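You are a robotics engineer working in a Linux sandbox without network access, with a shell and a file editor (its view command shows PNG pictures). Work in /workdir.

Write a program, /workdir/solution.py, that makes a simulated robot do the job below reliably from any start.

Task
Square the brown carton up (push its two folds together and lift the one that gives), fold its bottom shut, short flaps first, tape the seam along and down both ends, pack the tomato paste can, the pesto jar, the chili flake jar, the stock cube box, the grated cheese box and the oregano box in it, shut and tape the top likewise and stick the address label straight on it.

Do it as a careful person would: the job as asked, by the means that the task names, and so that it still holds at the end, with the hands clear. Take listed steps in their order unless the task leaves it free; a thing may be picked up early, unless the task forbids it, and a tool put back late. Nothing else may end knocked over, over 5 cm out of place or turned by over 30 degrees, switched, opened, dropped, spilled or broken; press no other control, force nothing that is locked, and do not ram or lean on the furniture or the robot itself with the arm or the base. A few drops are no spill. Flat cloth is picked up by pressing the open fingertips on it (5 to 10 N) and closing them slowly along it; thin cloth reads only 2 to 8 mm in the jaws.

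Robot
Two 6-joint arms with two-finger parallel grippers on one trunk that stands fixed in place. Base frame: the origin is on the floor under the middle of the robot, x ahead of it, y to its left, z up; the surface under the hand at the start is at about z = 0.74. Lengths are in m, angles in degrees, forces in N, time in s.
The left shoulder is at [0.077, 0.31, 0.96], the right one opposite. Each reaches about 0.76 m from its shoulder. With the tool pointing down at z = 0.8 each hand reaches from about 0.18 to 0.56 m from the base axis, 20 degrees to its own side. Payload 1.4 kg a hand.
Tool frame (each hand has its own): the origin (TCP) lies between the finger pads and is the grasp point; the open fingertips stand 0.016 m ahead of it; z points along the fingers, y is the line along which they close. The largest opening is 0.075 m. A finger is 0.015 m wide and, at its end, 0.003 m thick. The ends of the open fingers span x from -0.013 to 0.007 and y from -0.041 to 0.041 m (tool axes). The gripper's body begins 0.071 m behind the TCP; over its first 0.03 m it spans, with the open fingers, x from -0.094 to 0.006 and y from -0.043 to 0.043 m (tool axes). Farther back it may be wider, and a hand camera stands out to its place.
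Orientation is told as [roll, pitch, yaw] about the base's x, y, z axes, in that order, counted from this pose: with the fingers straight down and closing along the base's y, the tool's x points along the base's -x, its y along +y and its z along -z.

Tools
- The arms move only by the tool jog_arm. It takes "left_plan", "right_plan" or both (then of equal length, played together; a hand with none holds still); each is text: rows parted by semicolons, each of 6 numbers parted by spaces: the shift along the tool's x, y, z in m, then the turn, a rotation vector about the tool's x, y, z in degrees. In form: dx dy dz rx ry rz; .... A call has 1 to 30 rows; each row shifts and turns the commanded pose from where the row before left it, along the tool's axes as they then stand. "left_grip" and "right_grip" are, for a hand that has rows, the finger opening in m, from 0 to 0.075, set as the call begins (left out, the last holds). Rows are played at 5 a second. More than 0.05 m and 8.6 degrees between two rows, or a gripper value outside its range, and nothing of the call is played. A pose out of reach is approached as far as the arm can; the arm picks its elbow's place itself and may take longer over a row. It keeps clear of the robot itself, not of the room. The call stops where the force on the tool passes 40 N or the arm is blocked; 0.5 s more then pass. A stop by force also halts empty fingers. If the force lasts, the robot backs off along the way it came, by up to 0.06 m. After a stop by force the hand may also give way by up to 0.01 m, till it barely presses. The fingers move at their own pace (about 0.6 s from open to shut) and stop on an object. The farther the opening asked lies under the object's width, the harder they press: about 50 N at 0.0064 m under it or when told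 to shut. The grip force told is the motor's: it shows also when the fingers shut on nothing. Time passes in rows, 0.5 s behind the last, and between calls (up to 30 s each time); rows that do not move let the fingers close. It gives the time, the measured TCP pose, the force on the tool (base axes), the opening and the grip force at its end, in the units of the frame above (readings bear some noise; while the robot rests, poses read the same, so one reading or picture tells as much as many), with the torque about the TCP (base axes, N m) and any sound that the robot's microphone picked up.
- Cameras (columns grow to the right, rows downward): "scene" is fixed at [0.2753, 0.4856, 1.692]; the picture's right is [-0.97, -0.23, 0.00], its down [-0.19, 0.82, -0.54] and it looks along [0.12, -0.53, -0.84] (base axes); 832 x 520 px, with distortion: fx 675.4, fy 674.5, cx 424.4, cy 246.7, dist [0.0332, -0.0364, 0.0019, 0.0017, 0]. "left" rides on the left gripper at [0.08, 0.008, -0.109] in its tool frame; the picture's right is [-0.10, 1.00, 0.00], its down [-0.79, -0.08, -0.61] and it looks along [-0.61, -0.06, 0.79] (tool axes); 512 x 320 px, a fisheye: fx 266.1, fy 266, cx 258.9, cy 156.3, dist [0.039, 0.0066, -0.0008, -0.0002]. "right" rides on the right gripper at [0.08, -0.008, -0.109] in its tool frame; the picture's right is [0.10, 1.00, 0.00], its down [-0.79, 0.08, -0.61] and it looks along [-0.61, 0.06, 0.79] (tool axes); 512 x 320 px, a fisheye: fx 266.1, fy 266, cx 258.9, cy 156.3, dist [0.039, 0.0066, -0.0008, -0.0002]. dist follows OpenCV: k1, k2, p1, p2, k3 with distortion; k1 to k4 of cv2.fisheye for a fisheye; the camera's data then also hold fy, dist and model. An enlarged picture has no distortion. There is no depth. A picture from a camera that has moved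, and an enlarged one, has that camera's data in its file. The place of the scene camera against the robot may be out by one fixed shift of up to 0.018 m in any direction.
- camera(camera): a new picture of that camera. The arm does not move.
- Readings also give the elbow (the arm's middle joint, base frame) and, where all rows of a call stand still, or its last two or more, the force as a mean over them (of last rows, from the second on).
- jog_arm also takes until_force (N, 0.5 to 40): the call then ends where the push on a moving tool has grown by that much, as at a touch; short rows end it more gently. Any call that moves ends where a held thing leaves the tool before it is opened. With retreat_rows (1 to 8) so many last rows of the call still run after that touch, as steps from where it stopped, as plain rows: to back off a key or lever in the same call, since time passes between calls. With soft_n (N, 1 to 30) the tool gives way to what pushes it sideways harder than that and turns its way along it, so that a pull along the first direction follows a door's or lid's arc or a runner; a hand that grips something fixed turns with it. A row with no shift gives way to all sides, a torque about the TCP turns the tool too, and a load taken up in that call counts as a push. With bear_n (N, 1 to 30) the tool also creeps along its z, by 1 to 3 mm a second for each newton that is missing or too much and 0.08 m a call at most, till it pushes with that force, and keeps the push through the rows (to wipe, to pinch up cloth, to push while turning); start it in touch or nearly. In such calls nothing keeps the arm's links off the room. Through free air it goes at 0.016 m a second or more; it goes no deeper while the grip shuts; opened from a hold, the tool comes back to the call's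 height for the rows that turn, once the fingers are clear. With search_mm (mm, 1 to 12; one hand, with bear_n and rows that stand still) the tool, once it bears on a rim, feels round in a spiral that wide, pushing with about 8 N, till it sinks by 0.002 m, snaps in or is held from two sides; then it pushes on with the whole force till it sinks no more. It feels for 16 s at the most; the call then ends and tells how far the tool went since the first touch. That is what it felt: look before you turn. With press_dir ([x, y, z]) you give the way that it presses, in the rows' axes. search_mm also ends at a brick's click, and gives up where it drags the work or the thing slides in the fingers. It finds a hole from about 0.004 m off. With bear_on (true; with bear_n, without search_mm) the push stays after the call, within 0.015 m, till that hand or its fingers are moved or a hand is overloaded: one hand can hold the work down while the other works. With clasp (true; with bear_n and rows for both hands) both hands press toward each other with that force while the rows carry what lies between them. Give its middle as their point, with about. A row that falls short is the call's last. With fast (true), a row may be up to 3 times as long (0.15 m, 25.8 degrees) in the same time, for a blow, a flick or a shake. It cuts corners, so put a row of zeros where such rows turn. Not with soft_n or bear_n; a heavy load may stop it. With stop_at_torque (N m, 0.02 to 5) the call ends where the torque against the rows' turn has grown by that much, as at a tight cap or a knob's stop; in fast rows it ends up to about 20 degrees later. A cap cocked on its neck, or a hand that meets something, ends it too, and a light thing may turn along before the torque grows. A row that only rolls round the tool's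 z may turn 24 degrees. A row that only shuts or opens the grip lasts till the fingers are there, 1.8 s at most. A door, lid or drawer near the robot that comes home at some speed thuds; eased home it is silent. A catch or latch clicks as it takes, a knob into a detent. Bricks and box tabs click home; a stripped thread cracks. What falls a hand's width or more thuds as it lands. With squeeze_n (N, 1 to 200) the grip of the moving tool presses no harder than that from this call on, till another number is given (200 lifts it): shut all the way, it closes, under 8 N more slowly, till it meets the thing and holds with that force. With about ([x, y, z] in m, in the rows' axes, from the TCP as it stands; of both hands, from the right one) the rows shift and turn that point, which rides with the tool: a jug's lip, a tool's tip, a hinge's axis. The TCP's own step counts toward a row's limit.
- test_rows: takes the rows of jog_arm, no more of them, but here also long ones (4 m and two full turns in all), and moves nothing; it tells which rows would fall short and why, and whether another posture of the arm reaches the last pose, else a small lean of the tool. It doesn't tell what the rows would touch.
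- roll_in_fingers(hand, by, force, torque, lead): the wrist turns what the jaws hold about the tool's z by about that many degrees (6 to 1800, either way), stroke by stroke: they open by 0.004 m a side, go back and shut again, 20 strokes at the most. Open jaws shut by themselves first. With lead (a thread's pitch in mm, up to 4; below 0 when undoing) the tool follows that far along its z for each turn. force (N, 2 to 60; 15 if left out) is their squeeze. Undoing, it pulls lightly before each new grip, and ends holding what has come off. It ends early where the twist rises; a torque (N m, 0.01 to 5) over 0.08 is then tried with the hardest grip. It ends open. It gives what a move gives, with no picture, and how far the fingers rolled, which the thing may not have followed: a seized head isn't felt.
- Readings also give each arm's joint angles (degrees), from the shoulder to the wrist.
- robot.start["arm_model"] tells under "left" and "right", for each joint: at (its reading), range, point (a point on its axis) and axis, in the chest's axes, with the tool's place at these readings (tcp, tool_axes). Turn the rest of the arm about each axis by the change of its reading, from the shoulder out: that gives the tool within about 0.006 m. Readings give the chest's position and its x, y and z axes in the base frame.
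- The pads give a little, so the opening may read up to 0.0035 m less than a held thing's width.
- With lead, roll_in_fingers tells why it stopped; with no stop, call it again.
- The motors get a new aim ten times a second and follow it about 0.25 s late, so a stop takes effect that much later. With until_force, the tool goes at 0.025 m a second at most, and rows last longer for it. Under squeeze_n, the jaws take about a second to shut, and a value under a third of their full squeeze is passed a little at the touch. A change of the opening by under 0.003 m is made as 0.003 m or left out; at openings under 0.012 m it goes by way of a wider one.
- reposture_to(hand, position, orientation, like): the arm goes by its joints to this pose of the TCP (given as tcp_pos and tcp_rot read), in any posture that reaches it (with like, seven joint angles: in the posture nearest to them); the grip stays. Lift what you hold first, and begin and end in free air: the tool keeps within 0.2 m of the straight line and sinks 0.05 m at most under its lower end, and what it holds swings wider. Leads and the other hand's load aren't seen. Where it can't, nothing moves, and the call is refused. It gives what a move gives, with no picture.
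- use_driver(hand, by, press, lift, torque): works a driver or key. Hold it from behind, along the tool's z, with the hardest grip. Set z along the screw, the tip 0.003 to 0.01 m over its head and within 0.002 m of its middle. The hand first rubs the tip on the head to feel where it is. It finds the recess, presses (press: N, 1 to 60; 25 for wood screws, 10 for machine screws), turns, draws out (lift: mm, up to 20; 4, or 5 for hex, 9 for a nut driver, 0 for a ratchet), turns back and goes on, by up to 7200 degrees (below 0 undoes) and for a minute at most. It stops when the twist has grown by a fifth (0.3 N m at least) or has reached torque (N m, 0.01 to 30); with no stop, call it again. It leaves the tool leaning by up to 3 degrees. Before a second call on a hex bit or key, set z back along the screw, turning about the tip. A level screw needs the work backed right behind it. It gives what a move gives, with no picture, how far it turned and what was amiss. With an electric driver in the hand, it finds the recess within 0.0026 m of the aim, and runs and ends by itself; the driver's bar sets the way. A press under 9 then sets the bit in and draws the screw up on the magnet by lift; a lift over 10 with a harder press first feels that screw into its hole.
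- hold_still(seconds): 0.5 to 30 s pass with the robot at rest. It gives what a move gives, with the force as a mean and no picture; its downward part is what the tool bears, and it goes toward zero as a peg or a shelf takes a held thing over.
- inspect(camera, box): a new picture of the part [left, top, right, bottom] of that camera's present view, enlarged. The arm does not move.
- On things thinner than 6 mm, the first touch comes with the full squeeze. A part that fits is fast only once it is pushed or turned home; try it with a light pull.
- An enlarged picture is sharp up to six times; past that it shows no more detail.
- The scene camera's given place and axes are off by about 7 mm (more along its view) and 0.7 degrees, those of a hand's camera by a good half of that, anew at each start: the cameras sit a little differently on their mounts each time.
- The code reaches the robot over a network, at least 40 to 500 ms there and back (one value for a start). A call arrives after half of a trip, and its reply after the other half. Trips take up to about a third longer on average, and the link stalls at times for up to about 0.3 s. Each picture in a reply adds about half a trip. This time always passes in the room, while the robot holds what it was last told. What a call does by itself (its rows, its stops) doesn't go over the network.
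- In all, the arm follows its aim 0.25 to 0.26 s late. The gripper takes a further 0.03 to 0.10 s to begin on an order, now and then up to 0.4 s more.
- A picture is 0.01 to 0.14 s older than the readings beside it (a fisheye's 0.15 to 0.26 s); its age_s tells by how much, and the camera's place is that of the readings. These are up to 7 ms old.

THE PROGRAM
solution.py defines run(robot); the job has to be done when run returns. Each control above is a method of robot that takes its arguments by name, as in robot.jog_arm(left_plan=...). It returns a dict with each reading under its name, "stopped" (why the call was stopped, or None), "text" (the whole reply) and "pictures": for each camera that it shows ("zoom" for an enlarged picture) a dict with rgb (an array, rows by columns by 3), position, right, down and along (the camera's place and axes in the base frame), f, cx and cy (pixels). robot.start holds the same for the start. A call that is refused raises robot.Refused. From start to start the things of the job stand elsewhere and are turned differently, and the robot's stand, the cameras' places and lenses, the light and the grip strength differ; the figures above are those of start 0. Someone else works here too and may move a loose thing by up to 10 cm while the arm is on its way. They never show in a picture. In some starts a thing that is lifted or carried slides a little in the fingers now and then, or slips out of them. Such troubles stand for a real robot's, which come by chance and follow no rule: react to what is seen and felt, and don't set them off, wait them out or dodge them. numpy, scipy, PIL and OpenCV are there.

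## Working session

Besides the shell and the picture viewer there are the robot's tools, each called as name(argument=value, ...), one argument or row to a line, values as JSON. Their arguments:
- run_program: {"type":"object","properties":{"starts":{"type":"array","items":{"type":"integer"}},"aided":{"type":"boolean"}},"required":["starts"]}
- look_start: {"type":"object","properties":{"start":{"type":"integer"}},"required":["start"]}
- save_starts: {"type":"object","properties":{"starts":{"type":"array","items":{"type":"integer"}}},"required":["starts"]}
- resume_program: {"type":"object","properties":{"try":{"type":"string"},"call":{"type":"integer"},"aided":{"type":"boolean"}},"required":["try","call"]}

Start 0 reads:
t: 0.0
left_tcp_pos: [0.2714, 0.4431, 0.9815]
left_tcp_rot: [0.4, 0.1, 0.1]
left_wrist_force: [-0.6, -0.4, -0.4]
left_moment: [0.03, 0.02, -0.01]
left_finger_gap: 0.0749
left_finger_force: 0.0
left_joint angles: [-29.1, 4.4, 0.0, 99.7, 75.8, 90.4, -29.0]
left_elbow: [0.095, 0.3191, 1.2231]
right_tcp_pos: [0.2458, -0.1193, 1.0337]
right_tcp_rot: [0.3, -0.1, 0.1]
right_wrist_force: [0.0, 0.7, 0.0]
right_moment: [0.01, 0.02, 0.04]
right_finger_gap: 0.0749
right_finger_force: 0.0
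right_joint angles: [38.1, 5.3, 0.0, 86.8, 87.7, 89.8, 38.1]
right_elbow: [0.0949, -0.2729, 1.223]
chest position: [-0.0002, -0.0, 0.96]
chest axes: [[1.0, 0.0, 0.0], [0.0, 1.0, 0.0], [0.0, 0.0, 1.0]]
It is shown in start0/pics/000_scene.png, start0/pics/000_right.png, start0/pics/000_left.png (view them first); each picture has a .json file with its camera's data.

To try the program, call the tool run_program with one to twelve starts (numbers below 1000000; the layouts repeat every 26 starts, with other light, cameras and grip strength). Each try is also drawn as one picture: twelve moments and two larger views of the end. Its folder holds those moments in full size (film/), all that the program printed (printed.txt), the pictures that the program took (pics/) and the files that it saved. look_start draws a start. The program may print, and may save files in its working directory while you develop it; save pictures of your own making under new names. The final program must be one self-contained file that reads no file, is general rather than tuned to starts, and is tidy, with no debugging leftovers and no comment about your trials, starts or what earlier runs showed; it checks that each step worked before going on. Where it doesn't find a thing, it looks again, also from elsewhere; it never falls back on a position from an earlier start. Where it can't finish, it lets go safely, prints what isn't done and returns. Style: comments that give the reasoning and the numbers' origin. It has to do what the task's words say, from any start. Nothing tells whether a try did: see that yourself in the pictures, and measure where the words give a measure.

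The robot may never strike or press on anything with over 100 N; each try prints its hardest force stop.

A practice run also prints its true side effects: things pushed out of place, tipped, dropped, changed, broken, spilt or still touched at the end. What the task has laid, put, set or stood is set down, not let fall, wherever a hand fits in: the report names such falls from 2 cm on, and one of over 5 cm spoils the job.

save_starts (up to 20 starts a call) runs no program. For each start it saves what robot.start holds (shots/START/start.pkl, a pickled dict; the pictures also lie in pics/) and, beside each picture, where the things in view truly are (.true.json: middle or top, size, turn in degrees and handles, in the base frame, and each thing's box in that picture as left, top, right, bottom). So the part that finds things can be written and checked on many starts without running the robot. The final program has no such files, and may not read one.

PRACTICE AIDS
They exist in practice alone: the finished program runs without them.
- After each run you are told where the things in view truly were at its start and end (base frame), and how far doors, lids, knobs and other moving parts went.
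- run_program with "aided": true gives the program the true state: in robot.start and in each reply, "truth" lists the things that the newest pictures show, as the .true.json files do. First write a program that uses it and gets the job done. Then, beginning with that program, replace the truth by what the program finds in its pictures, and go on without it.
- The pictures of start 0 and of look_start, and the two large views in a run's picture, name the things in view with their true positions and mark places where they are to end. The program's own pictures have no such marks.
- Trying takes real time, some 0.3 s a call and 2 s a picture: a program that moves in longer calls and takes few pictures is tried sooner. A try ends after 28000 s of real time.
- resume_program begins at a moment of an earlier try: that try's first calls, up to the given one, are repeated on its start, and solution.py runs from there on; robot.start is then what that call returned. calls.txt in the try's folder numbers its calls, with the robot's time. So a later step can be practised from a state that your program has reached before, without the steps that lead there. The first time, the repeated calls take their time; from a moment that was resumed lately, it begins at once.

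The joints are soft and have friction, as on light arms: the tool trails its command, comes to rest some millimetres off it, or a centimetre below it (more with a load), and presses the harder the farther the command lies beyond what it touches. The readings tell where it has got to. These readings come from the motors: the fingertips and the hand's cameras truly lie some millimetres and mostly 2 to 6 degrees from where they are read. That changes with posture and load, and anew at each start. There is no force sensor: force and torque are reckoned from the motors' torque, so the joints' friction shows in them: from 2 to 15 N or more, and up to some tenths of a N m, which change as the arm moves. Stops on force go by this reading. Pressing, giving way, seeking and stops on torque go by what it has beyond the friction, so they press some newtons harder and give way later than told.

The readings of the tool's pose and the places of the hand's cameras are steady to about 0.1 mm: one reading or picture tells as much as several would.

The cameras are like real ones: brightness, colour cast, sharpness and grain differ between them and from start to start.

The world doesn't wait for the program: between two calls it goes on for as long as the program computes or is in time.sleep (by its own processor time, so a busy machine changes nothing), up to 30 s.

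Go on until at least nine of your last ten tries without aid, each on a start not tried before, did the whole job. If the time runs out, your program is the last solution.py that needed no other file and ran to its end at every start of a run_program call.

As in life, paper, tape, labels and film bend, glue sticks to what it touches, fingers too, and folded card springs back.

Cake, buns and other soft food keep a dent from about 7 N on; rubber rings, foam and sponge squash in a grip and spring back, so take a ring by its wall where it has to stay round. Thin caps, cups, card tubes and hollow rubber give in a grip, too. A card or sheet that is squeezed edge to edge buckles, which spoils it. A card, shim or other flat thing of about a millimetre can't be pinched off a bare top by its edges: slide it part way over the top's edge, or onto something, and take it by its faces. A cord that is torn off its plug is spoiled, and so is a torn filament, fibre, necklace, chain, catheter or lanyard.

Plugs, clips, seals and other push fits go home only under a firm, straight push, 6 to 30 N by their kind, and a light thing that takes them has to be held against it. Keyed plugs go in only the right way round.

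```bash
cd /workdir; ls -laR . | head -50; cat start0/pics/*.json; nproc; free -g; python3 -c "import numpy, scipy, cv2, PIL, sys; print(sys.version, numpy.__version__, scipy.__version__, cv2.__version__, PIL.__version__)"; pip list 2>/dev/null
```

```text
.:
total 16
drwxr-xr-x  4 agent agent 4096 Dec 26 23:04 .
drwxr-xr-x 22 root  root  4096 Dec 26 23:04 ..
drwxr-xr-x  2 agent agent 4096 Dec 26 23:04 pics
drwxr-xr-x  3 agent agent 4096 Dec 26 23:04 start0

./pics:
total 8
drwxr-xr-x 2 agent agent 4096 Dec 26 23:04 .
drwxr-xr-x 4 agent agent 4096 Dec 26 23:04 ..

./start0:
total 12
drwxr-xr-x 3 agent agent 4096 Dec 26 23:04 .
drwxr-xr-x 4 agent agent 4096 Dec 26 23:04 ..
drwxr-xr-x 2 agent agent 4096 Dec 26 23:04 pics

./start0/pics:
total 1184
drwxr-xr-x 2 agent agent   4096 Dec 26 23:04 .
drwxr-xr-x 3 agent agent   4096 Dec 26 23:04 ..
-rw-r--r-- 1 agent agent    273 Jan  1  1970 000_left.json
-rw-r--r-- 1 agent agent 228600 Jan  1  1970 000_left.png
-rw-r--r-- 1 agent agent    273 Jan  1  1970 000_right.json
-rw-r--r-- 1 agent agent 265842 Jan  1  1970 000_right.png
-rw-r--r-- 1 agent agent    275 Jan  1  1970 000_scene.json
-rw-r--r-- 1 agent agent 696247 Jan  1  1970 000_scene.png
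{"position": [0.1909, 0.449, 1.0901], "right": [0.097, 0.9952, 0.0074], "down": [0.7881, -0.0813, 0.6102], "along": [0.6079, -0.0533, -0.7922], "f": 266.1, "cx": 258.9, "cy": 156.3, "fy": 266.0, "dist": [0.039, 0.0066, -0.0008, -0.0002], "model": "fisheye", "age_s": 0.248}{"position": [0.1655, -0.1281, 1.144], "right": [-0.0979, 0.9952, 0.0052], "down": [0.7859, 0.0741, 0.6138], "along": [0.6104, 0.0642, -0.7894], "f": 266.1, "cx": 258.9, "cy": 156.3, "fy": 266.0, "dist": [0.039, 0.0066, -0.0008, -0.0002], "model": "fisheye", "age_s": 0.16}{"position": [0.2753, 0.4856, 1.692], "right": [-0.9738, -0.2275, 0.0], "down": [-0.191, 0.8175, -0.5433], "along": [0.1236, -0.5291, -0.8395], "f": 675.4, "cx": 424.4, "cy": 246.7, "fy": 674.5, "dist": [0.0332, -0.0364, 0.0019, 0.0017, 0], "model": "radial", "age_s": 0.111}2
               total        used        free      shared  buff/cache   available
Mem:               3           0           3           0           0           3
Swap:              0           0           0
3.13.15 (main, Aug  5 2026, 12:25:43) [GCC 15.3.0] 2.3.5 1.16.1 4.12.0 12.3.0
```

View /workdir/start0/pics/000_scene.png

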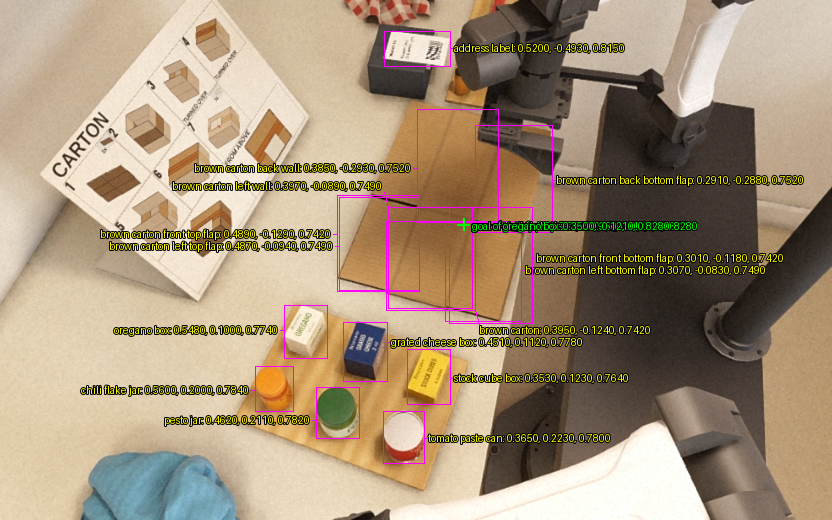

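View /workdir/start0/pics/000_right.png

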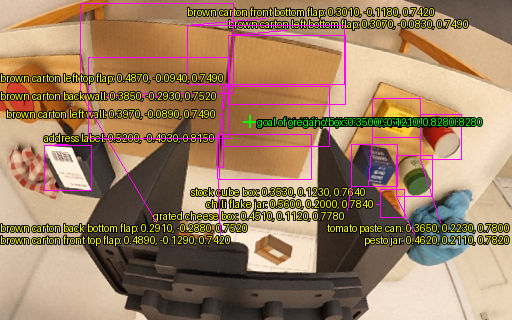

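View /workdir/start0/pics/000_left.png

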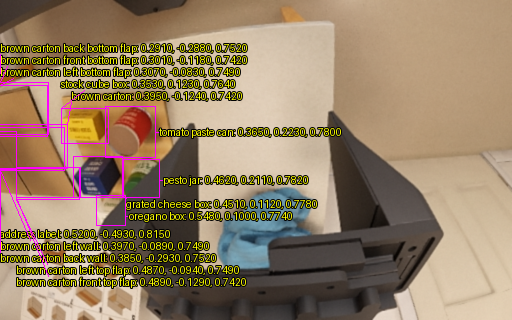

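save_starts(
  starts=[0,1,2,3,4,5,6,7,8,9,10,11,12],
)

```text
shots/0: start.pkl, pics/000_scene.true.json, pics/000_right.true.json, pics/000_left.true.json
shots/1: start.pkl, pics/000_scene.true.json, pics/000_right.true.json, pics/000_left.true.json
shots/2: start.pkl, pics/000_scene.true.json, pics/000_right.true.json, pics/000_left.true.json
shots/3: start.pkl, pics/000_scene.true.json, pics/000_right.true.json, pics/000_left.true.json
shots/4: start.pkl, pics/000_scene.true.json, pics/000_right.true.json, pics/000_left.true.json
shots/5: start.pkl, pics/000_scene.true.json, pics/000_right.true.json, pics/000_left.true.json
shots/6: start.pkl, pics/000_scene.true.json, pics/000_right.true.json, pics/000_left.true.json
shots/7: start.pkl, pics/000_scene.true.json, pics/000_right.true.json, pics/000_left.true.json
shots/8: start.pkl, pics/000_scene.true.json, pics/000_right.true.json, pics/000_left.true.json
shots/9: start.pkl, pics/000_scene.true.json, pics/000_right.true.json, pics/000_left.true.json
shots/10: start.pkl, pics/000_scene.true.json, pics/000_right.true.json, pics/000_left.true.json
shots/11: start.pkl, pics/000_scene.true.json, pics/000_right.true.json, pics/000_left.true.json
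shots/12: start.pkl, pics/000_scene.true.json, pics/000_right.true.json, pics/000_left.true.json
```

save_starts(
  starts=[13,14,15,16,17,18,19,20,21,22,23,24,25],
)

```text
shots/13: start.pkl, pics/000_scene.true.json, pics/000_right.true.json, pics/000_left.true.json
shots/14: start.pkl, pics/000_scene.true.json, pics/000_right.true.json, pics/000_left.true.json
shots/15: start.pkl, pics/000_scene.true.json, pics/000_right.true.json, pics/000_left.true.json
shots/16: start.pkl, pics/000_scene.true.json, pics/000_right.true.json, pics/000_left.true.json
shots/17: start.pkl, pics/000_scene.true.json, pics/000_right.true.json, pics/000_left.true.json
shots/18: start.pkl, pics/000_scene.true.json, pics/000_right.true.json, pics/000_left.true.json
shots/19: start.pkl, pics/000_scene.true.json, pics/000_right.true.json, pics/000_left.true.json
shots/20: start.pkl, pics/000_scene.true.json, pics/000_right.true.json, pics/000_left.true.json
shots/21: start.pkl, pics/000_scene.true.json, pics/000_right.true.json, pics/000_left.true.json
shots/22: start.pkl, pics/000_scene.true.json, pics/000_right.true.json, pics/000_left.true.json
shots/23: start.pkl, pics/000_scene.true.json, pics/000_right.true.json, pics/000_left.true.json
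shots/24: start.pkl, pics/000_scene.true.json, pics/000_right.true.json, pics/000_left.true.json
shots/25: start.pkl, pics/000_scene.true.json, pics/000_right.true.json, pics/000_left.true.json
```

```bash
cd /workdir; ls -R shots/0; for f in shots/0/pics/*.true.json; do echo $f; python3 -c "
import json,sys
d=json.load(open('$f'))
for x in (d if isinstance(d,list) else d.items()): print(x)
"; done; python3 -c "
import pickle
d=pickle.load(open('shots/0/start.pkl','rb'))
for k,v in d.items():
    if k=='pictures':
        for c,p in v.items(): print(c,{a:(b if a!='rgb' else b.shape) for a,b in p.items()})
    else: print(k,':',v)
"
```

```text
shots/0:
pics
start.pkl

shots/0/pics:
000_left.json
000_left.png
000_left.true.json
000_right.json
000_right.png
000_right.true.json
000_scene.json
000_scene.png
000_scene.true.json
shots/0/pics/000_left.true.json
('time_s', 0.0)
('things', [{'name': 'brown carton', 'centre': [0.395, -0.124, 0.742], 'size': [0.24, 0.101, 0.004], 'yaw': -94.0, 'tilt': 0, 'foot_top_z': [0.74, 0.743], 'box': [-5, 124, 67, 168]}, {'name': 'tomato paste can', 'centre': [0.365, 0.223, 0.78], 'size': [0.053, 0.053, 0.062], 'yaw': -102.0, 'tilt': 0, 'foot_top_z': [0.749, 0.811], 'box': [105, 106, 155, 157]}, {'name': 'brown carton inside', 'top': [0.35, -0.121, 0.828], 'size': [0.228, 0.158], 'yaw': -94.0}, {'name': 'pesto jar', 'centre': [0.462, 0.211, 0.782], 'size': [0.054, 0.054, 0.066], 'yaw': -97.0, 'tilt': 0, 'foot_top_z': [0.749, 0.815], 'box': [123, 159, 159, 197]}, {'name': 'chili flake jar', 'centre': [0.56, 0.2, 0.784], 'size': [0.042, 0.042, 0.07], 'yaw': -92.0, 'tilt': 0, 'foot_top_z': [0.749, 0.819]}, {'name': 'stock cube box', 'centre': [0.353, 0.123, 0.764], 'size': [0.066, 0.042, 0.03], 'yaw': -98.0, 'tilt': 0, 'foot_top_z': [0.749, 0.779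], 'box': [61, 108, 108, 143]}, {'name': 'grated cheese box', 'centre': [0.451, 0.112, 0.778], 'size': [0.06, 0.045, 0.058], 'yaw': -93.0, 'tilt': 0, 'foot_top_z': [0.749, 0.807], 'box': [73, 156, 122, 197]}, {'name': 'oregano box', 'centre': [0.548, 0.1, 0.774], 'size': [0.056, 0.036, 0.05], 'yaw': -99.0, 'tilt': 0, 'foot_top_z': [0.749, 0.799], 'box': [96, 195, 125, 225]}, {'name': 'address label', 'centre': [0.52, -0.493, 0.815], 'size': [0.076, 0.114, 0.0], 'yaw': -86.0, 'tilt': 0, 'foot_top_z': [0.814, 0.816], 'box': [-50, 189, -19, 221]}, {'name': 'brown carton left bottom flap', 'centre': [0.307, -0.083, 0.749], 'handles': [[0.271, -0.108, 0.75]], 'moves': 'turns', 'axis': [-0.06, -1.0, 0.03], 'pivot': [0.35, -0.086, 0.749], 'now': 0.0, 'shut_open': [90.0, 0.0], 'box': [-21, 85, 47, 136]}, {'name': 'brown carton front bottom flap', 'centre': [0.301, -0.118, 0.742], 'handles': [[0.269, -0.077, 0.742]], 'moves': 'turns', 'axis': [0.06, 1.0, 0.0], 'pivot': [0.344, -0.121, 0.742], 'now': 0.0, 'shut_open': [90.0, 0.0], 'box': [-33, 82, 48, 134]}, {'name': 'brown carton left wall', 'centre': [0.397, -0.089, 0.749], 'moves': 'turns', 'axis': [-1.0, 0.06, 0.0], 'pivot': [0.392, -0.174, 0.75], 'now': 2.0, 'shut_open': [90.0, 0.0], 'box': [-3, 127, 64, 170]}, {'name': 'brown carton back bottom flap', 'centre': [0.291, -0.288, 0.752], 'handles': [[0.254, -0.324, 0.752]], 'moves': 'turns', 'axis': [-0.06, -1.0, 0.0], 'pivot': [0.334, -0.29, 0.752], 'now': 0.0, 'shut_open': [90.0, 0.0], 'box': [-60, 94, -1, 139]}, {'name': 'brown carton back wall', 'centre': [0.385, -0.293, 0.752], 'moves': 'turns', 'axis': [-1.0, 0.06, 0.0], 'pivot': [0.377, -0.413, 0.75], 'now': 178.0, 'shut_open': [90.0, 0.0], 'box': [-47, 131, 16, 169]}, {'name': 'brown carton left top flap', 'centre': [0.487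, -0.094, 0.749], 'handles': [[0.522, -0.096, 0.749]], 'moves': 'turns', 'axis': [0.06, 1.0, -0.03], 'pivot': [0.444, -0.092, 0.749], 'now': 0.0, 'shut_open': [90.0, 0.0], 'box': [16, 167, 79, 199]}, {'name': 'brown carton front top flap', 'centre': [0.489, -0.129, 0.742], 'handles': [[0.523, -0.132, 0.742]], 'moves': 'turns', 'axis': [-0.06, -1.0, 0.0], 'pivot': [0.445, -0.127, 0.742], 'now': 0.0, 'shut_open': [90.0, 0.0], 'box': [16, 167, 80, 197]}])
shots/0/pics/000_right.true.json
('time_s', 0.0)
('things', [{'name': 'brown carton', 'centre': [0.395, -0.124, 0.742], 'size': [0.24, 0.101, 0.004], 'yaw': -94.0, 'tilt': 0, 'foot_top_z': [0.74, 0.743]}, {'name': 'tomato paste can', 'centre': [0.365, 0.223, 0.78], 'size': [0.053, 0.053, 0.062], 'yaw': -102.0, 'tilt': 0, 'foot_top_z': [0.749, 0.811], 'box': [420, 114, 461, 159]}, {'name': 'brown carton inside', 'top': [0.35, -0.121, 0.828], 'size': [0.228, 0.158], 'yaw': -94.0}, {'name': 'pesto jar', 'centre': [0.462, 0.211, 0.782], 'size': [0.054, 0.054, 0.066], 'yaw': -97.0, 'tilt': 0, 'foot_top_z': [0.749, 0.815], 'box': [396, 155, 432, 196]}, {'name': 'chili flake jar', 'centre': [0.56, 0.2, 0.784], 'size': [0.042, 0.042, 0.07], 'yaw': -92.0, 'tilt': 0, 'foot_top_z': [0.749, 0.819], 'box': [380, 189, 404, 217]}, {'name': 'stock cube box', 'centre': [0.353, 0.123, 0.764], 'size': [0.066, 0.042, 0.03], 'yaw': -98.0, 'tilt': 0, 'foot_top_z': [0.749, 0.779], 'box': [372, 98, 420, 137]}, {'name': 'grated cheese box', 'centre': [0.451, 0.112, 0.778], 'size': [0.06, 0.045, 0.058], 'yaw': -93.0, 'tilt': 0, 'foot_top_z': [0.749, 0.807], 'box': [351, 144, 397, 186]}, {'name': 'oregano box', 'centre': [0.548, 0.1, 0.774], 'size': [0.056, 0.036, 0.05], 'yaw': -99.0, 'tilt': 0, 'foot_top_z': [0.749, 0.799]}, {'name': 'address label',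 'centre': [0.52, -0.493, 0.815], 'size': [0.076, 0.114, 0.0], 'yaw': -86.0, 'tilt': 0, 'foot_top_z': [0.814, 0.816], 'box': [44, 145, 91, 190]}, {'name': 'brown carton left bottom flap', 'centre': [0.307, -0.083, 0.749], 'handles': [[0.271, -0.108, 0.75]], 'moves': 'turns', 'axis': [-0.06, -1.0, 0.03], 'pivot': [0.35, -0.086, 0.749], 'now': 0.0, 'shut_open': [90.0, 0.0], 'box': [228, 35, 345, 104]}, {'name': 'brown carton front bottom flap', 'centre': [0.301, -0.118, 0.742], 'handles': [[0.269, -0.077, 0.742]], 'moves': 'turns', 'axis': [0.06, 1.0, 0.0], 'pivot': [0.344, -0.121, 0.742], 'now': 0.0, 'shut_open': [90.0, 0.0], 'box': [187, 25, 344, 84]}, {'name': 'brown carton left wall', 'centre': [0.397, -0.089, 0.749], 'moves': 'turns', 'axis': [-1.0, 0.06, 0.0], 'pivot': [0.392, -0.174, 0.75], 'now': 2.0, 'shut_open': [90.0, 0.0], 'box': [222, 86, 329, 146]}, {'name': 'brown carton back bottom flap', 'centre': [0.291, -0.288, 0.752], 'handles': [[0.254, -0.324, 0.752]], 'moves': 'turns', 'axis': [-0.06, -1.0, 0.0], 'pivot': [0.334, -0.29, 0.752], 'now': 0.0, 'shut_open': [90.0, 0.0], 'box': [80, 3, 233, 93]}, {'name': 'brown carton back wall', 'centre': [0.385, -0.293, 0.752], 'moves': 'turns', 'axis': [-1.0, 0.06, 0.0], 'pivot': [0.377, -0.413, 0.75], 'now': 178.0, 'shut_open': [90.0, 0.0], 'box': [88, 57, 229, 138]}, {'name': 'brown carton left top flap', 'centre': [0.487, -0.094, 0.749], 'handles': [[0.522, -0.096, 0.749]], 'moves': 'turns', 'axis': [0.06, 1.0, -0.03], 'pivot': [0.444, -0.092, 0.749], 'now': 0.0, 'shut_open': [90.0, 0.0], 'box': [219, 134, 311, 179]}, {'name': 'brown carton front top flap', 'centre': [0.489, -0.129, 0.742], 'handles': [[0.523, -0.132, 0.742]], 'moves': 'turns', 'axis': [-0.06, -1.0, 0.0], 'pivot': [0.445, -0.127, 0.742], 'now': 0.0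, 'shut_open': [90.0, 0.0], 'box': [217, 134, 223, 167]}])
shots/0/pics/000_scene.true.json
('time_s', 0.0)
('things', [{'name': 'brown carton', 'centre': [0.395, -0.124, 0.742], 'size': [0.24, 0.101, 0.004], 'yaw': -94.0, 'tilt': 0, 'foot_top_z': [0.74, 0.743], 'box': [386, 221, 475, 310]}, {'name': 'tomato paste can', 'centre': [0.365, 0.223, 0.78], 'size': [0.053, 0.053, 0.062], 'yaw': -102.0, 'tilt': 0, 'foot_top_z': [0.749, 0.811], 'box': [383, 411, 424, 463]}, {'name': 'brown carton inside', 'top': [0.35, -0.121, 0.828], 'size': [0.228, 0.158], 'yaw': -94.0}, {'name': 'pesto jar', 'centre': [0.462, 0.211, 0.782], 'size': [0.054, 0.054, 0.066], 'yaw': -97.0, 'tilt': 0, 'foot_top_z': [0.749, 0.815], 'box': [316, 387, 359, 438]}, {'name': 'chili flake jar', 'centre': [0.56, 0.2, 0.784], 'size': [0.042, 0.042, 0.07], 'yaw': -92.0, 'tilt': 0, 'foot_top_z': [0.749, 0.819], 'box': [255, 366, 293, 411]}, {'name': 'stock cube box', 'centre': [0.353, 0.123, 0.764], 'size': [0.066, 0.042, 0.03], 'yaw': -98.0, 'tilt': 0, 'foot_top_z': [0.749, 0.779], 'box': [407, 349, 450, 404]}, {'name': 'grated cheese box', 'centre': [0.451, 0.112, 0.778], 'size': [0.06, 0.045, 0.058], 'yaw': -93.0, 'tilt': 0, 'foot_top_z': [0.749, 0.807], 'box': [343, 322, 387, 381]}, {'name': 'oregano box', 'centre': [0.548, 0.1, 0.774], 'size': [0.056, 0.036, 0.05], 'yaw': -99.0, 'tilt': 0, 'foot_top_z': [0.749, 0.799], 'box': [284, 305, 327, 358]}, {'name': 'address label', 'centre': [0.52, -0.493, 0.815], 'size': [0.076, 0.114, 0.0], 'yaw': -86.0, 'tilt': 0, 'foot_top_z': [0.814, 0.816], 'box': [384, 31, 450, 66]}, {'name': 'brown carton left bottom flap', 'centre': [0.307, -0.083, 0.749], 'handles': [[0.271, -0.108, 0.75]], 'moves': 'turns', 'axis': [-0.06, -1.0, 0.03], 'pivot': [0.35, -0.086, 0.749],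 'now': 0.0, 'shut_open': [90.0, 0.0], 'box': [445, 221, 521, 321]}, {'name': 'brown carton front bottom flap', 'centre': [0.301, -0.118, 0.742], 'handles': [[0.269, -0.077, 0.742]], 'moves': 'turns', 'axis': [0.06, 1.0, 0.0], 'pivot': [0.344, -0.121, 0.742], 'now': 0.0, 'shut_open': [90.0, 0.0], 'box': [449, 207, 532, 323]}, {'name': 'brown carton left wall', 'centre': [0.397, -0.089, 0.749], 'moves': 'turns', 'axis': [-1.0, 0.06, 0.0], 'pivot': [0.392, -0.174, 0.75], 'now': 2.0, 'shut_open': [90.0, 0.0], 'box': [388, 207, 472, 308]}, {'name': 'brown carton back bottom flap', 'centre': [0.291, -0.288, 0.752], 'handles': [[0.254, -0.324, 0.752]], 'moves': 'turns', 'axis': [-0.06, -1.0, 0.0], 'pivot': [0.334, -0.29, 0.752], 'now': 0.0, 'shut_open': [90.0, 0.0], 'box': [475, 125, 552, 232]}, {'name': 'brown carton back wall', 'centre': [0.385, -0.293, 0.752], 'moves': 'turns', 'axis': [-1.0, 0.06, 0.0], 'pivot': [0.377, -0.413, 0.75], 'now': 178.0, 'shut_open': [90.0, 0.0], 'box': [417, 109, 498, 222]}, {'name': 'brown carton left top flap', 'centre': [0.487, -0.094, 0.749], 'handles': [[0.522, -0.096, 0.749]], 'moves': 'turns', 'axis': [0.06, 1.0, -0.03], 'pivot': [0.444, -0.092, 0.749], 'now': 0.0, 'shut_open': [90.0, 0.0], 'box': [339, 197, 419, 290]}, {'name': 'brown carton front top flap', 'centre': [0.489, -0.129, 0.742], 'handles': [[0.523, -0.132, 0.742]], 'moves': 'turns', 'axis': [-0.06, -1.0, 0.0], 'pivot': [0.445, -0.127, 0.742], 'now': 0.0, 'shut_open': [90.0, 0.0], 'box': [337, 195, 419, 291]}])
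stopped : None
text : t: 0.0
left_tcp_pos: [0.2714, 0.4431, 0.9815]
left_tcp_rot: [0.4, 0.1, 0.1]
left_wrist_force: [-0.6, -0.4, -0.4]
left_moment: [0.03, 0.02, -0.01]
left_finger_gap: 0.0749
left_finger_force: 0.0
left_joint angles: [-29.1, 4.4, 0.0, 99.7, 75.8, 90.4, -29.0]
left_elbow: [0.095, 0.3191, 1.2231]
right_tcp_pos: [0.2458, -0.1193, 1.0337]
right_tcp_rot: [0.3, -0.1, 0.1]
right_wrist_force: [0.0, 0.7, 0.0]
right_moment: [0.01, 0.02, 0.04]
right_finger_gap: 0.0749
right_finger_force: 0.0
right_joint angles: [38.1, 5.3, 0.0, 86.8, 87.7, 89.8, 38.1]
right_elbow: [0.0949, -0.2729, 1.223]
chest position: [-0.0002, -0.0, 0.96]
chest axes: [[1.0, 0.0, 0.0], [0.0, 1.0, 0.0], [0.0, 0.0, 1.0]]
t : 0.0
left_tcp_pos : [0.2714, 0.4431, 0.9815]
left_tcp_rot : [0.4, 0.1, 0.1]
left_wrist_force : [-0.6, -0.4, -0.4]
left_moment : [0.03, 0.02, -0.01]
left_finger_gap : 0.0749
left_finger_force : 0.0
left_joint angles : [-29.1, 4.4, 0.0, 99.7, 75.8, 90.4, -29.0]
left_elbow : [0.095, 0.3191, 1.2231]
right_tcp_pos : [0.2458, -0.1193, 1.0337]
right_tcp_rot : [0.3, -0.1, 0.1]
right_wrist_force : [0.0, 0.7, 0.0]
right_moment : [0.01, 0.02, 0.04]
right_finger_gap : 0.0749
right_finger_force : 0.0
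right_joint angles : [38.1, 5.3, 0.0, 86.8, 87.7, 89.8, 38.1]
right_elbow : [0.0949, -0.2729, 1.223]
chest position : [-0.0002, -0.0, 0.96]
chest axes : [[1.0, 0.0, 0.0], [0.0, 1.0, 0.0], [0.0, 0.0, 1.0]]
scene {'position': array([0.2753, 0.4856, 1.692 ]), 'right': array([-0.9738, -0.2275,  0.    ]), 'down': array([-0.191 ,  0.8175, -0.5433]), 'along': array([ 0.1236, -0.5291, -0.8395]), 'f': 675.4, 'cx': 424.4, 'cy': 246.7, 'fy': 674.5, 'dist': array([ 0.0332, -0.0364,  0.0019,  0.0017,  0.    ]), 'model': 'radial', 'age_s': 0.111, 'rgb': (520, 832, 3)}
right {'position': array([ 0.1655, -0.1281,  1.144 ]), 'right': array([-0.0979,  0.9952,  0.0052]), 'down': array([0.7859, 0.0741, 0.6138]), 'along': array([ 0.6104,  0.0642, -0.7894]), 'f': 266.1, 'cx': 258.9, 'cy': 156.3, 'fy': 266.0, 'dist': array([ 0.039 ,  0.0066, -0.0008, -0.0002]), 'model': 'fisheye', 'age_s': 0.16, 'rgb': (320, 512, 3)}
left {'position': array([0.1909, 0.449 , 1.0901]), 'right': array([0.097 , 0.9952, 0.0074]), 'down': array([ 0.7881, -0.0813,  0.6102]), 'along': array([ 0.6079, -0.0533, -0.7922]), 'f': 266.1, 'cx': 258.9, 'cy': 156.3, 'fy': 266.0, 'dist': array([ 0.039 ,  0.0066, -0.0008, -0.0002]), 'model': 'fisheye', 'age_s': 0.248, 'rgb': (320, 512, 3)}
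arm_model : {'left': {'at': [-29.07, 4.37, 0.0, 99.72, 75.78, 90.4, -28.99], 'range': [[-148.0, 173.0], [-88.0, 118.0], [0.0, 0.0], [2.0, 175.0], [-88.0, 88.0], [2.0, 178.0], [-118.0, 118.0]], 'point': [[0.06, 0.3, -0.0409], [0.0775, 0.3097, 0.0], [0.0775, 0.3097, 0.0], [0.0951, 0.3195, 0.2632], [0.3156, 0.442, 0.2618], [0.3502, 0.4613, 0.1879], [0.3156, 0.4424, 0.1525]], 'axis': [[0.0, 0.0, -1.0], [-0.4858, 0.8741, 0.0], [0.0, 0.0, 0.0], [-0.4858, 0.8741, 0.0], [-0.4858, 0.8741, 0.0], [0.8741, 0.4858, 0.0023], [0.0014, -0.0073, 1.0]], 'slides': [False, False, False, False, False, False, False], 'tcp': [0.2715, 0.4433, 0.0215], 'tool_axes': [[-1.0, -0.0013, 0.0014], [-0.0013, 1.0, 0.0073], [-0.0014, 0.0073, -1.0]]}, 'right': {'at': [38.11, 5.25, 0.0, 86.79, 87.69, 89.83, 38.05], 'range': [[-148.0, 173.0], [-88.0, 118.0], [0.0, 0.0], [2.0, 175.0], [-88.0, 88.0], [2.0, 178.0], [-118.0, 118.0]], 'point': [[0.06, -0.3, -0.0409], [0.0757, -0.2876, 0.0], [0.0757, -0.2876, 0.0], [0.0947, -0.2727, 0.2629], [0.2891, -0.1203, 0.3141], [0.3204, -0.0957, 0.2403], [0.2894, -0.1199, 0.2048]], 'axis': [[0.0, 0.0, 1.0], [-0.6172, 0.7868, 0.0], [0.0, 0.0, 0.0], [-0.6172, 0.7868, 0.0], [-0.6172, 0.7868, 0.0], [-0.7868, -0.6172, -0.0047], [0.0019, 0.0052, -1.0]], 'slides': [False, False, False, False, False, False, False], 'tcp': [0.2457, -0.1193, 0.0738], 'tool_axes': [[-1.0, -0.0011, -0.0019], [-0.0011, 1.0, 0.0052], [0.0019, 0.0052, -1.0]]}}
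```

View /workdir/shots/0/pics/000_scene.png

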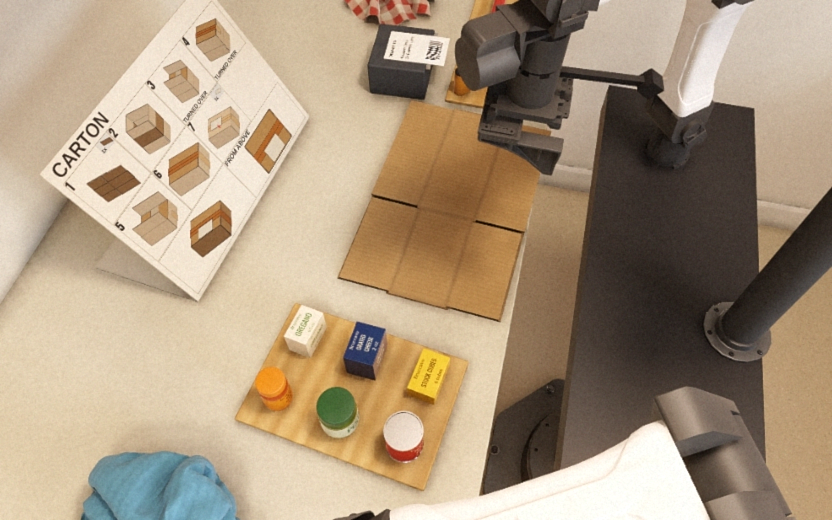

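```bash
cd /workdir; mkdir -p tmp; cat > tools_montage.py <<'E'
import sys, numpy as np
from PIL import Image, ImageDraw
def montage(files, out, cols=3, w=None, labels=None):
    ims=[Image.open(f).convert('RGB') if isinstance(f,str) else Image.fromarray(f) for f in files]
    if w: ims=[i.resize((w,int(i.height*w/i.width)),Image.LANCZOS) for i in ims]
    W=max(i.width for i in ims);H=max(i.height for i in ims)
    rows=(len(ims)+cols-1)//cols
    m=Image.new('RGB',(W*cols,H*rows))
    for k,i in enumerate(ims):
        m.paste(i,((k%cols)*W,(k//cols)*H))
        ImageDraw.Draw(m).text(((k%cols)*W+3,(k//cols)*H+3),labels[k] if labels else (files[k][-32:] if isinstance(files[k],str) else str(k)),fill=(255,0,0))
    m.save(out)
if __name__=='__main__':
    montage(sys.argv[4:],sys.argv[1],int(sys.argv[2]),int(sys.argv[3]) or None)
E
python3 tools_montage.py tmp/m1.png 3 640 shots/{1,2,3,4,5,6,7,8,9}/pics/000_scene.png
python3 tools_montage.py tmp/m2.png 3 640 shots/{10,11,12,13,14,15,16,17,18}/pics/000_scene.png
python3 - <<'E'
import json
for s in range(26):
    T={}
    for c in ('scene','left','right'):
        for t in json.load(open(f'shots/{s}/pics/000_{c}.true.json'))['things']: T[t['name']]=t
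    print(s, *[f"{n}: {T[n].get('centre',T[n].get('top'))} {T[n]['size']} {T[n]['yaw']} |" for n in ('brown carton','brown carton inside','address label') if n in T])
    print('    ',[n for n in T if not n.startswith('brown')])
E
```

```text
0 brown carton: [0.395, -0.124, 0.742] [0.24, 0.101, 0.004] -94.0 | brown carton inside: [0.35, -0.121, 0.828] [0.228, 0.158] -94.0 | address label: [0.52, -0.493, 0.815] [0.076, 0.114, 0.0] -86.0 |
     ['tomato paste can', 'pesto jar', 'chili flake jar', 'stock cube box', 'grated cheese box', 'oregano box', 'address label']
1 brown carton: [0.462, -0.07, 0.742] [0.24, 0.101, 0.004] -83.0 | brown carton inside: [0.417, -0.075, 0.828] [0.228, 0.158] -83.0 | address label: [0.623, -0.432, 0.815] [0.076, 0.114, 0.0] -55.0 |
     ['tomato paste can', 'pesto jar', 'chili flake jar', 'stock cube box', 'grated cheese box', 'oregano box', 'address label']
2 brown carton: [0.483, -0.138, 0.742] [0.24, 0.101, 0.004] -103.0 | brown carton inside: [0.439, -0.129, 0.828] [0.228, 0.158] -103.0 | address label: [0.614, -0.492, 0.815] [0.076, 0.114, 0.0] -85.0 |
     ['tomato paste can', 'pesto jar', 'chili flake jar', 'stock cube box', 'grated cheese box', 'oregano box', 'address label']
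3 brown carton: [0.511, 0.081, 0.742] [0.24, 0.101, 0.004] -99.0 | brown carton inside: [0.467, 0.088, 0.828] [0.228, 0.158] -99.0 | address label: [0.62, -0.287, 0.815] [0.076, 0.114, 0.0] -73.0 |
     ['tomato paste can', 'pesto jar', 'chili flake jar', 'stock cube box', 'grated cheese box', 'oregano box', 'address label']
4 brown carton inside: [0.445, 0.06, 0.828] [0.228, 0.158] -90.0 | address label: [0.604, -0.345, 0.815] [0.076, 0.114, 0.0] -90.0 |
     ['tomato paste can', 'pesto jar', 'chili flake jar', 'stock cube box', 'grated cheese box', 'oregano box', 'address label']
5 brown carton: [0.4, -0.092, 0.742] [0.24, 0.101, 0.004] -62.0 | brown carton inside: [0.361, -0.114, 0.828] [0.228, 0.158] -62.0 | address label: [0.511, -0.506, 0.815] [0.076, 0.114, 0.0] -97.0 |
     ['tomato paste can', 'pesto jar', 'chili flake jar', 'stock cube box', 'grated cheese box', 'oregano box', 'address label']
6 brown carton: [0.431, 0.081, 0.742] [0.24, 0.101, 0.004] -86.0 | brown carton inside: [0.387, 0.078, 0.828] [0.228, 0.158] -86.0 | address label: [0.564, -0.337, 0.815] [0.076, 0.114, 0.0] -95.0 |
     ['tomato paste can', 'pesto jar', 'chili flake jar', 'stock cube box', 'grated cheese box', 'oregano box', 'address label', 'goods board']
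7 brown carton: [0.451, -0.115, 0.742] [0.24, 0.101, 0.004] -85.0 | brown carton inside: [0.407, -0.119, 0.828] [0.228, 0.158] -85.0 | address label: [0.608, -0.493, 0.815] [0.076, 0.114, 0.0] -89.0 |
     ['tomato paste can', 'pesto jar', 'chili flake jar', 'stock cube box', 'grated cheese box', 'oregano box', 'address label']
8 brown carton: [0.49, -0.107, 0.742] [0.24, 0.101, 0.004] -98.0 | brown carton inside: [0.446, -0.101, 0.828] [0.228, 0.158] -98.0 | address label: [0.568, -0.47, 0.815] [0.076, 0.114, 0.0] -89.0 |
     ['tomato paste can', 'pesto jar', 'chili flake jar', 'stock cube box', 'grated cheese box', 'oregano box', 'address label']
9 brown carton: [0.481, -0.006, 0.742] [0.24, 0.101, 0.004] -71.0 | brown carton inside: [0.439, -0.02, 0.828] [0.228, 0.158] -71.0 | address label: [0.573, -0.378, 0.815] [0.076, 0.114, 0.0] -72.0 |
     ['tomato paste can', 'pesto jar', 'chili flake jar', 'stock cube box', 'grated cheese box', 'oregano box', 'address label', 'goods board']
10 brown carton: [0.419, 0.063, 0.742] [0.24, 0.101, 0.004] -65.0 | brown carton inside: [0.379, 0.044, 0.828] [0.228, 0.158] -65.0 | address label: [0.543, -0.352, 0.815] [0.076, 0.114, 0.0] -60.0 |
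     ['tomato paste can', 'pesto jar', 'chili flake jar', 'stock cube box', 'grated cheese box', 'oregano box', 'address label', 'goods board']
11 brown carton: [0.457, -0.085, 0.742] [0.24, 0.101, 0.004] -96.0 | brown carton inside: [0.413, -0.08, 0.828] [0.228, 0.158] -96.0 | address label: [0.625, -0.458, 0.815] [0.076, 0.114, 0.0] -74.0 |
     ['tomato paste can', 'pesto jar', 'chili flake jar', 'stock cube box', 'grated cheese box', 'oregano box', 'address label']
12 brown carton: [0.463, 0.03, 0.742] [0.24, 0.101, 0.004] -65.0 | brown carton inside: [0.422, 0.011, 0.828] [0.228, 0.158] -65.0 | address label: [0.554, -0.37, 0.815] [0.076, 0.114, 0.0] -80.0 |
     ['tomato paste can', 'pesto jar', 'chili flake jar', 'stock cube box', 'grated cheese box', 'oregano box', 'address label', 'goods board']
13 brown carton: [0.42, -0.121, 0.742] [0.24, 0.101, 0.004] -55.0 | brown carton inside: [0.383, -0.147, 0.828] [0.228, 0.158] -55.0 | address label: [0.524, -0.476, 0.815] [0.076, 0.114, 0.0] -115.0 |
     ['tomato paste can', 'pesto jar', 'chili flake jar', 'stock cube box', 'grated cheese box', 'oregano box', 'address label']
14 brown carton: [0.362, -0.038, 0.742] [0.24, 0.101, 0.004] -88.0 | brown carton inside: [0.317, -0.039, 0.828] [0.228, 0.158] -88.0 | address label: [0.529, -0.476, 0.815] [0.076, 0.114, 0.0] -64.0 |
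     ['tomato paste can', 'pesto jar', 'chili flake jar', 'stock cube box', 'grated cheese box', 'oregano box', 'address label']
15 brown carton: [0.496, 0.046, 0.742] [0.24, 0.101, 0.004] -81.0 | brown carton inside: [0.452, 0.039, 0.828] [0.228, 0.158] -81.0 | address label: [0.617, -0.352, 0.815] [0.076, 0.114, 0.0] -86.0 |
     ['tomato paste can', 'pesto jar', 'chili flake jar', 'stock cube box', 'grated cheese box', 'oregano box', 'address label', 'goods board']
16 brown carton: [0.509, -0.037, 0.742] [0.24, 0.101, 0.004] -101.0 | brown carton inside: [0.465, -0.029, 0.828] [0.228, 0.158] -101.0 | address label: [0.635, -0.377, 0.815] [0.076, 0.114, 0.0] -104.0 |
     ['tomato paste can', 'pesto jar', 'chili flake jar', 'stock cube box', 'grated cheese box', 'oregano box', 'address label', 'goods board']
17 brown carton: [0.493, 0.009, 0.742] [0.24, 0.101, 0.004] -82.0 | brown carton inside: [0.449, 0.003, 0.828] [0.228, 0.158] -82.0 | address label: [0.63, -0.381, 0.815] [0.076, 0.114, 0.0] -81.0 |
     ['tomato paste can', 'pesto jar', 'chili flake jar', 'stock cube box', 'grated cheese box', 'oregano box', 'address label']
18 brown carton: [0.463, 0.039, 0.742] [0.24, 0.101, 0.004] -79.0 | brown carton inside: [0.419, 0.031, 0.828] [0.228, 0.158] -79.0 | address label: [0.596, -0.344, 0.815] [0.076, 0.114, 0.0] -62.0 |
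     ['tomato paste can', 'pesto jar', 'chili flake jar', 'stock cube box', 'grated cheese box', 'oregano box', 'address label']
19 brown carton: [0.496, 0.062, 0.742] [0.24, 0.101, 0.004] -89.0 | brown carton inside: [0.451, 0.061, 0.828] [0.228, 0.158] -89.0 | address label: [0.634, -0.327, 0.815] [0.076, 0.114, 0.0] -74.0 |
     ['tomato paste can', 'pesto jar', 'chili flake jar', 'stock cube box', 'grated cheese box', 'oregano box', 'address label', 'goods board']
20 brown carton: [0.438, -0.092, 0.742] [0.24, 0.101, 0.004] -64.0 | brown carton inside: [0.398, -0.112, 0.828] [0.228, 0.158] -64.0 | address label: [0.604, -0.494, 0.815] [0.076, 0.114, 0.0] -112.0 |
     ['tomato paste can', 'pesto jar', 'chili flake jar', 'stock cube box', 'grated cheese box', 'oregano box', 'address label']
21 brown carton: [0.427, 0.019, 0.742] [0.24, 0.101, 0.004] -86.0 | brown carton inside: [0.382, 0.016, 0.828] [0.228, 0.158] -86.0 | address label: [0.542, -0.37, 0.815] [0.076, 0.114, 0.0] -93.0 |
     ['tomato paste can', 'pesto jar', 'chili flake jar', 'stock cube box', 'grated cheese box', 'oregano box', 'address label']
22 brown carton inside: [0.483, 0.031, 0.828] [0.228, 0.158] -102.0 | address label: [0.624, -0.358, 0.815] [0.076, 0.114, 0.0] -74.0 |
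     ['tomato paste can', 'pesto jar', 'chili flake jar', 'stock cube box', 'grated cheese box', 'oregano box', 'address label']
23 brown carton inside: [0.369, 0.09, 0.828] [0.228, 0.158] -108.0 | address label: [0.5, -0.342, 0.815] [0.076, 0.114, 0.0] -70.0 |
     ['tomato paste can', 'pesto jar', 'chili flake jar', 'stock cube box', 'grated cheese box', 'oregano box', 'address label', 'goods board']
24 brown carton: [0.39, 0.01, 0.742] [0.24, 0.101, 0.004] -90.0 | brown carton inside: [0.345, 0.01, 0.828] [0.228, 0.158] -90.0 | address label: [0.504, -0.395, 0.815] [0.076, 0.114, 0.0] -90.0 |
     ['tomato paste can', 'pesto jar', 'chili flake jar', 'stock cube box', 'grated cheese box', 'oregano box', 'address label', 'goods board']
25 brown carton: [0.39, 0.01, 0.742] [0.24, 0.101, 0.004] -90.0 | brown carton inside: [0.345, 0.01, 0.828] [0.228, 0.158] -90.0 | address label: [0.504, -0.395, 0.815] [0.076, 0.114, 0.0] -90.0 |
     ['tomato paste can', 'pesto jar', 'chili flake jar', 'stock cube box', 'grated cheese box', 'oregano box', 'address label']
```

View /workdir/tmp/m1.png

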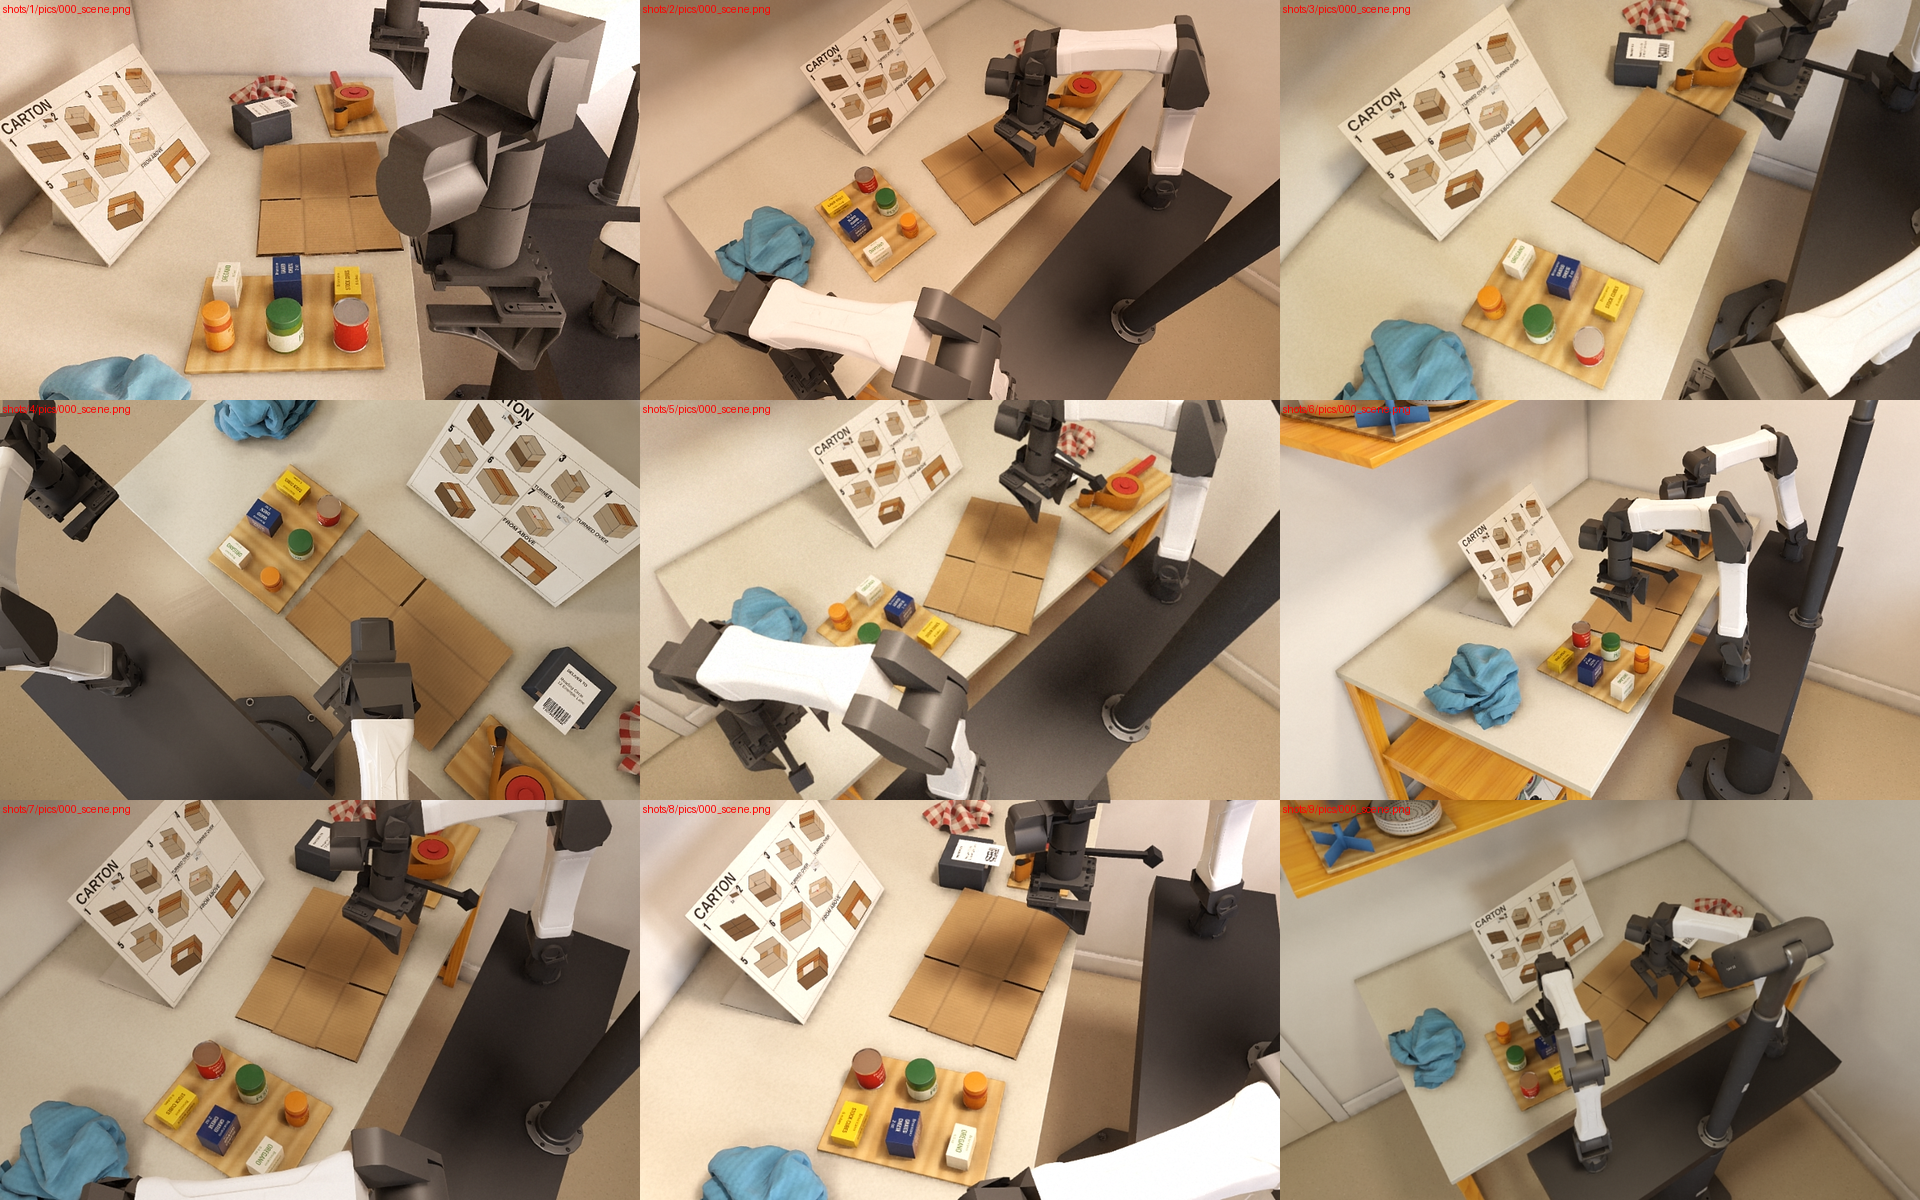

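```bash
cd /workdir; cat > solution.py <<'E'
import numpy as np, pickle
def run(robot):
    print([m for m in dir(robot) if not m.startswith('_')])
    print(robot.start.get('truth'))
    r=robot.jog_arm(right_plan="0.03 0 -0.03 0 0 0;0.03 0.03 -0.03 0 0 0;0 0.04 0 0 0 0;0 0.04 0 0 0 0")
    print(r['text']); print(r.keys(), r['pictures'].keys())
    r=robot.camera(camera='scene')
    print(r['text'])
    for box in ([0,50,280,350],[0,100,140,230],[100,60,240,190],[60,160,260,320],[400,80,520,190],[290,100,410,200],[320,180,540,340]):
        r=robot.inspect(camera='scene',box=box)
    print(r['text'], {k:(v if k!='rgb' else v.shape) for k,v in r['pictures']['zoom'].items()})
    r=robot.hold_still(seconds=0.5)
    print(r['text'])
    r=robot.test_rows(right_plan="0 0 0.3 0 0 0; -0.5 0 0 0 0 0")
    print(r)
E
```

```text
(no output)
```

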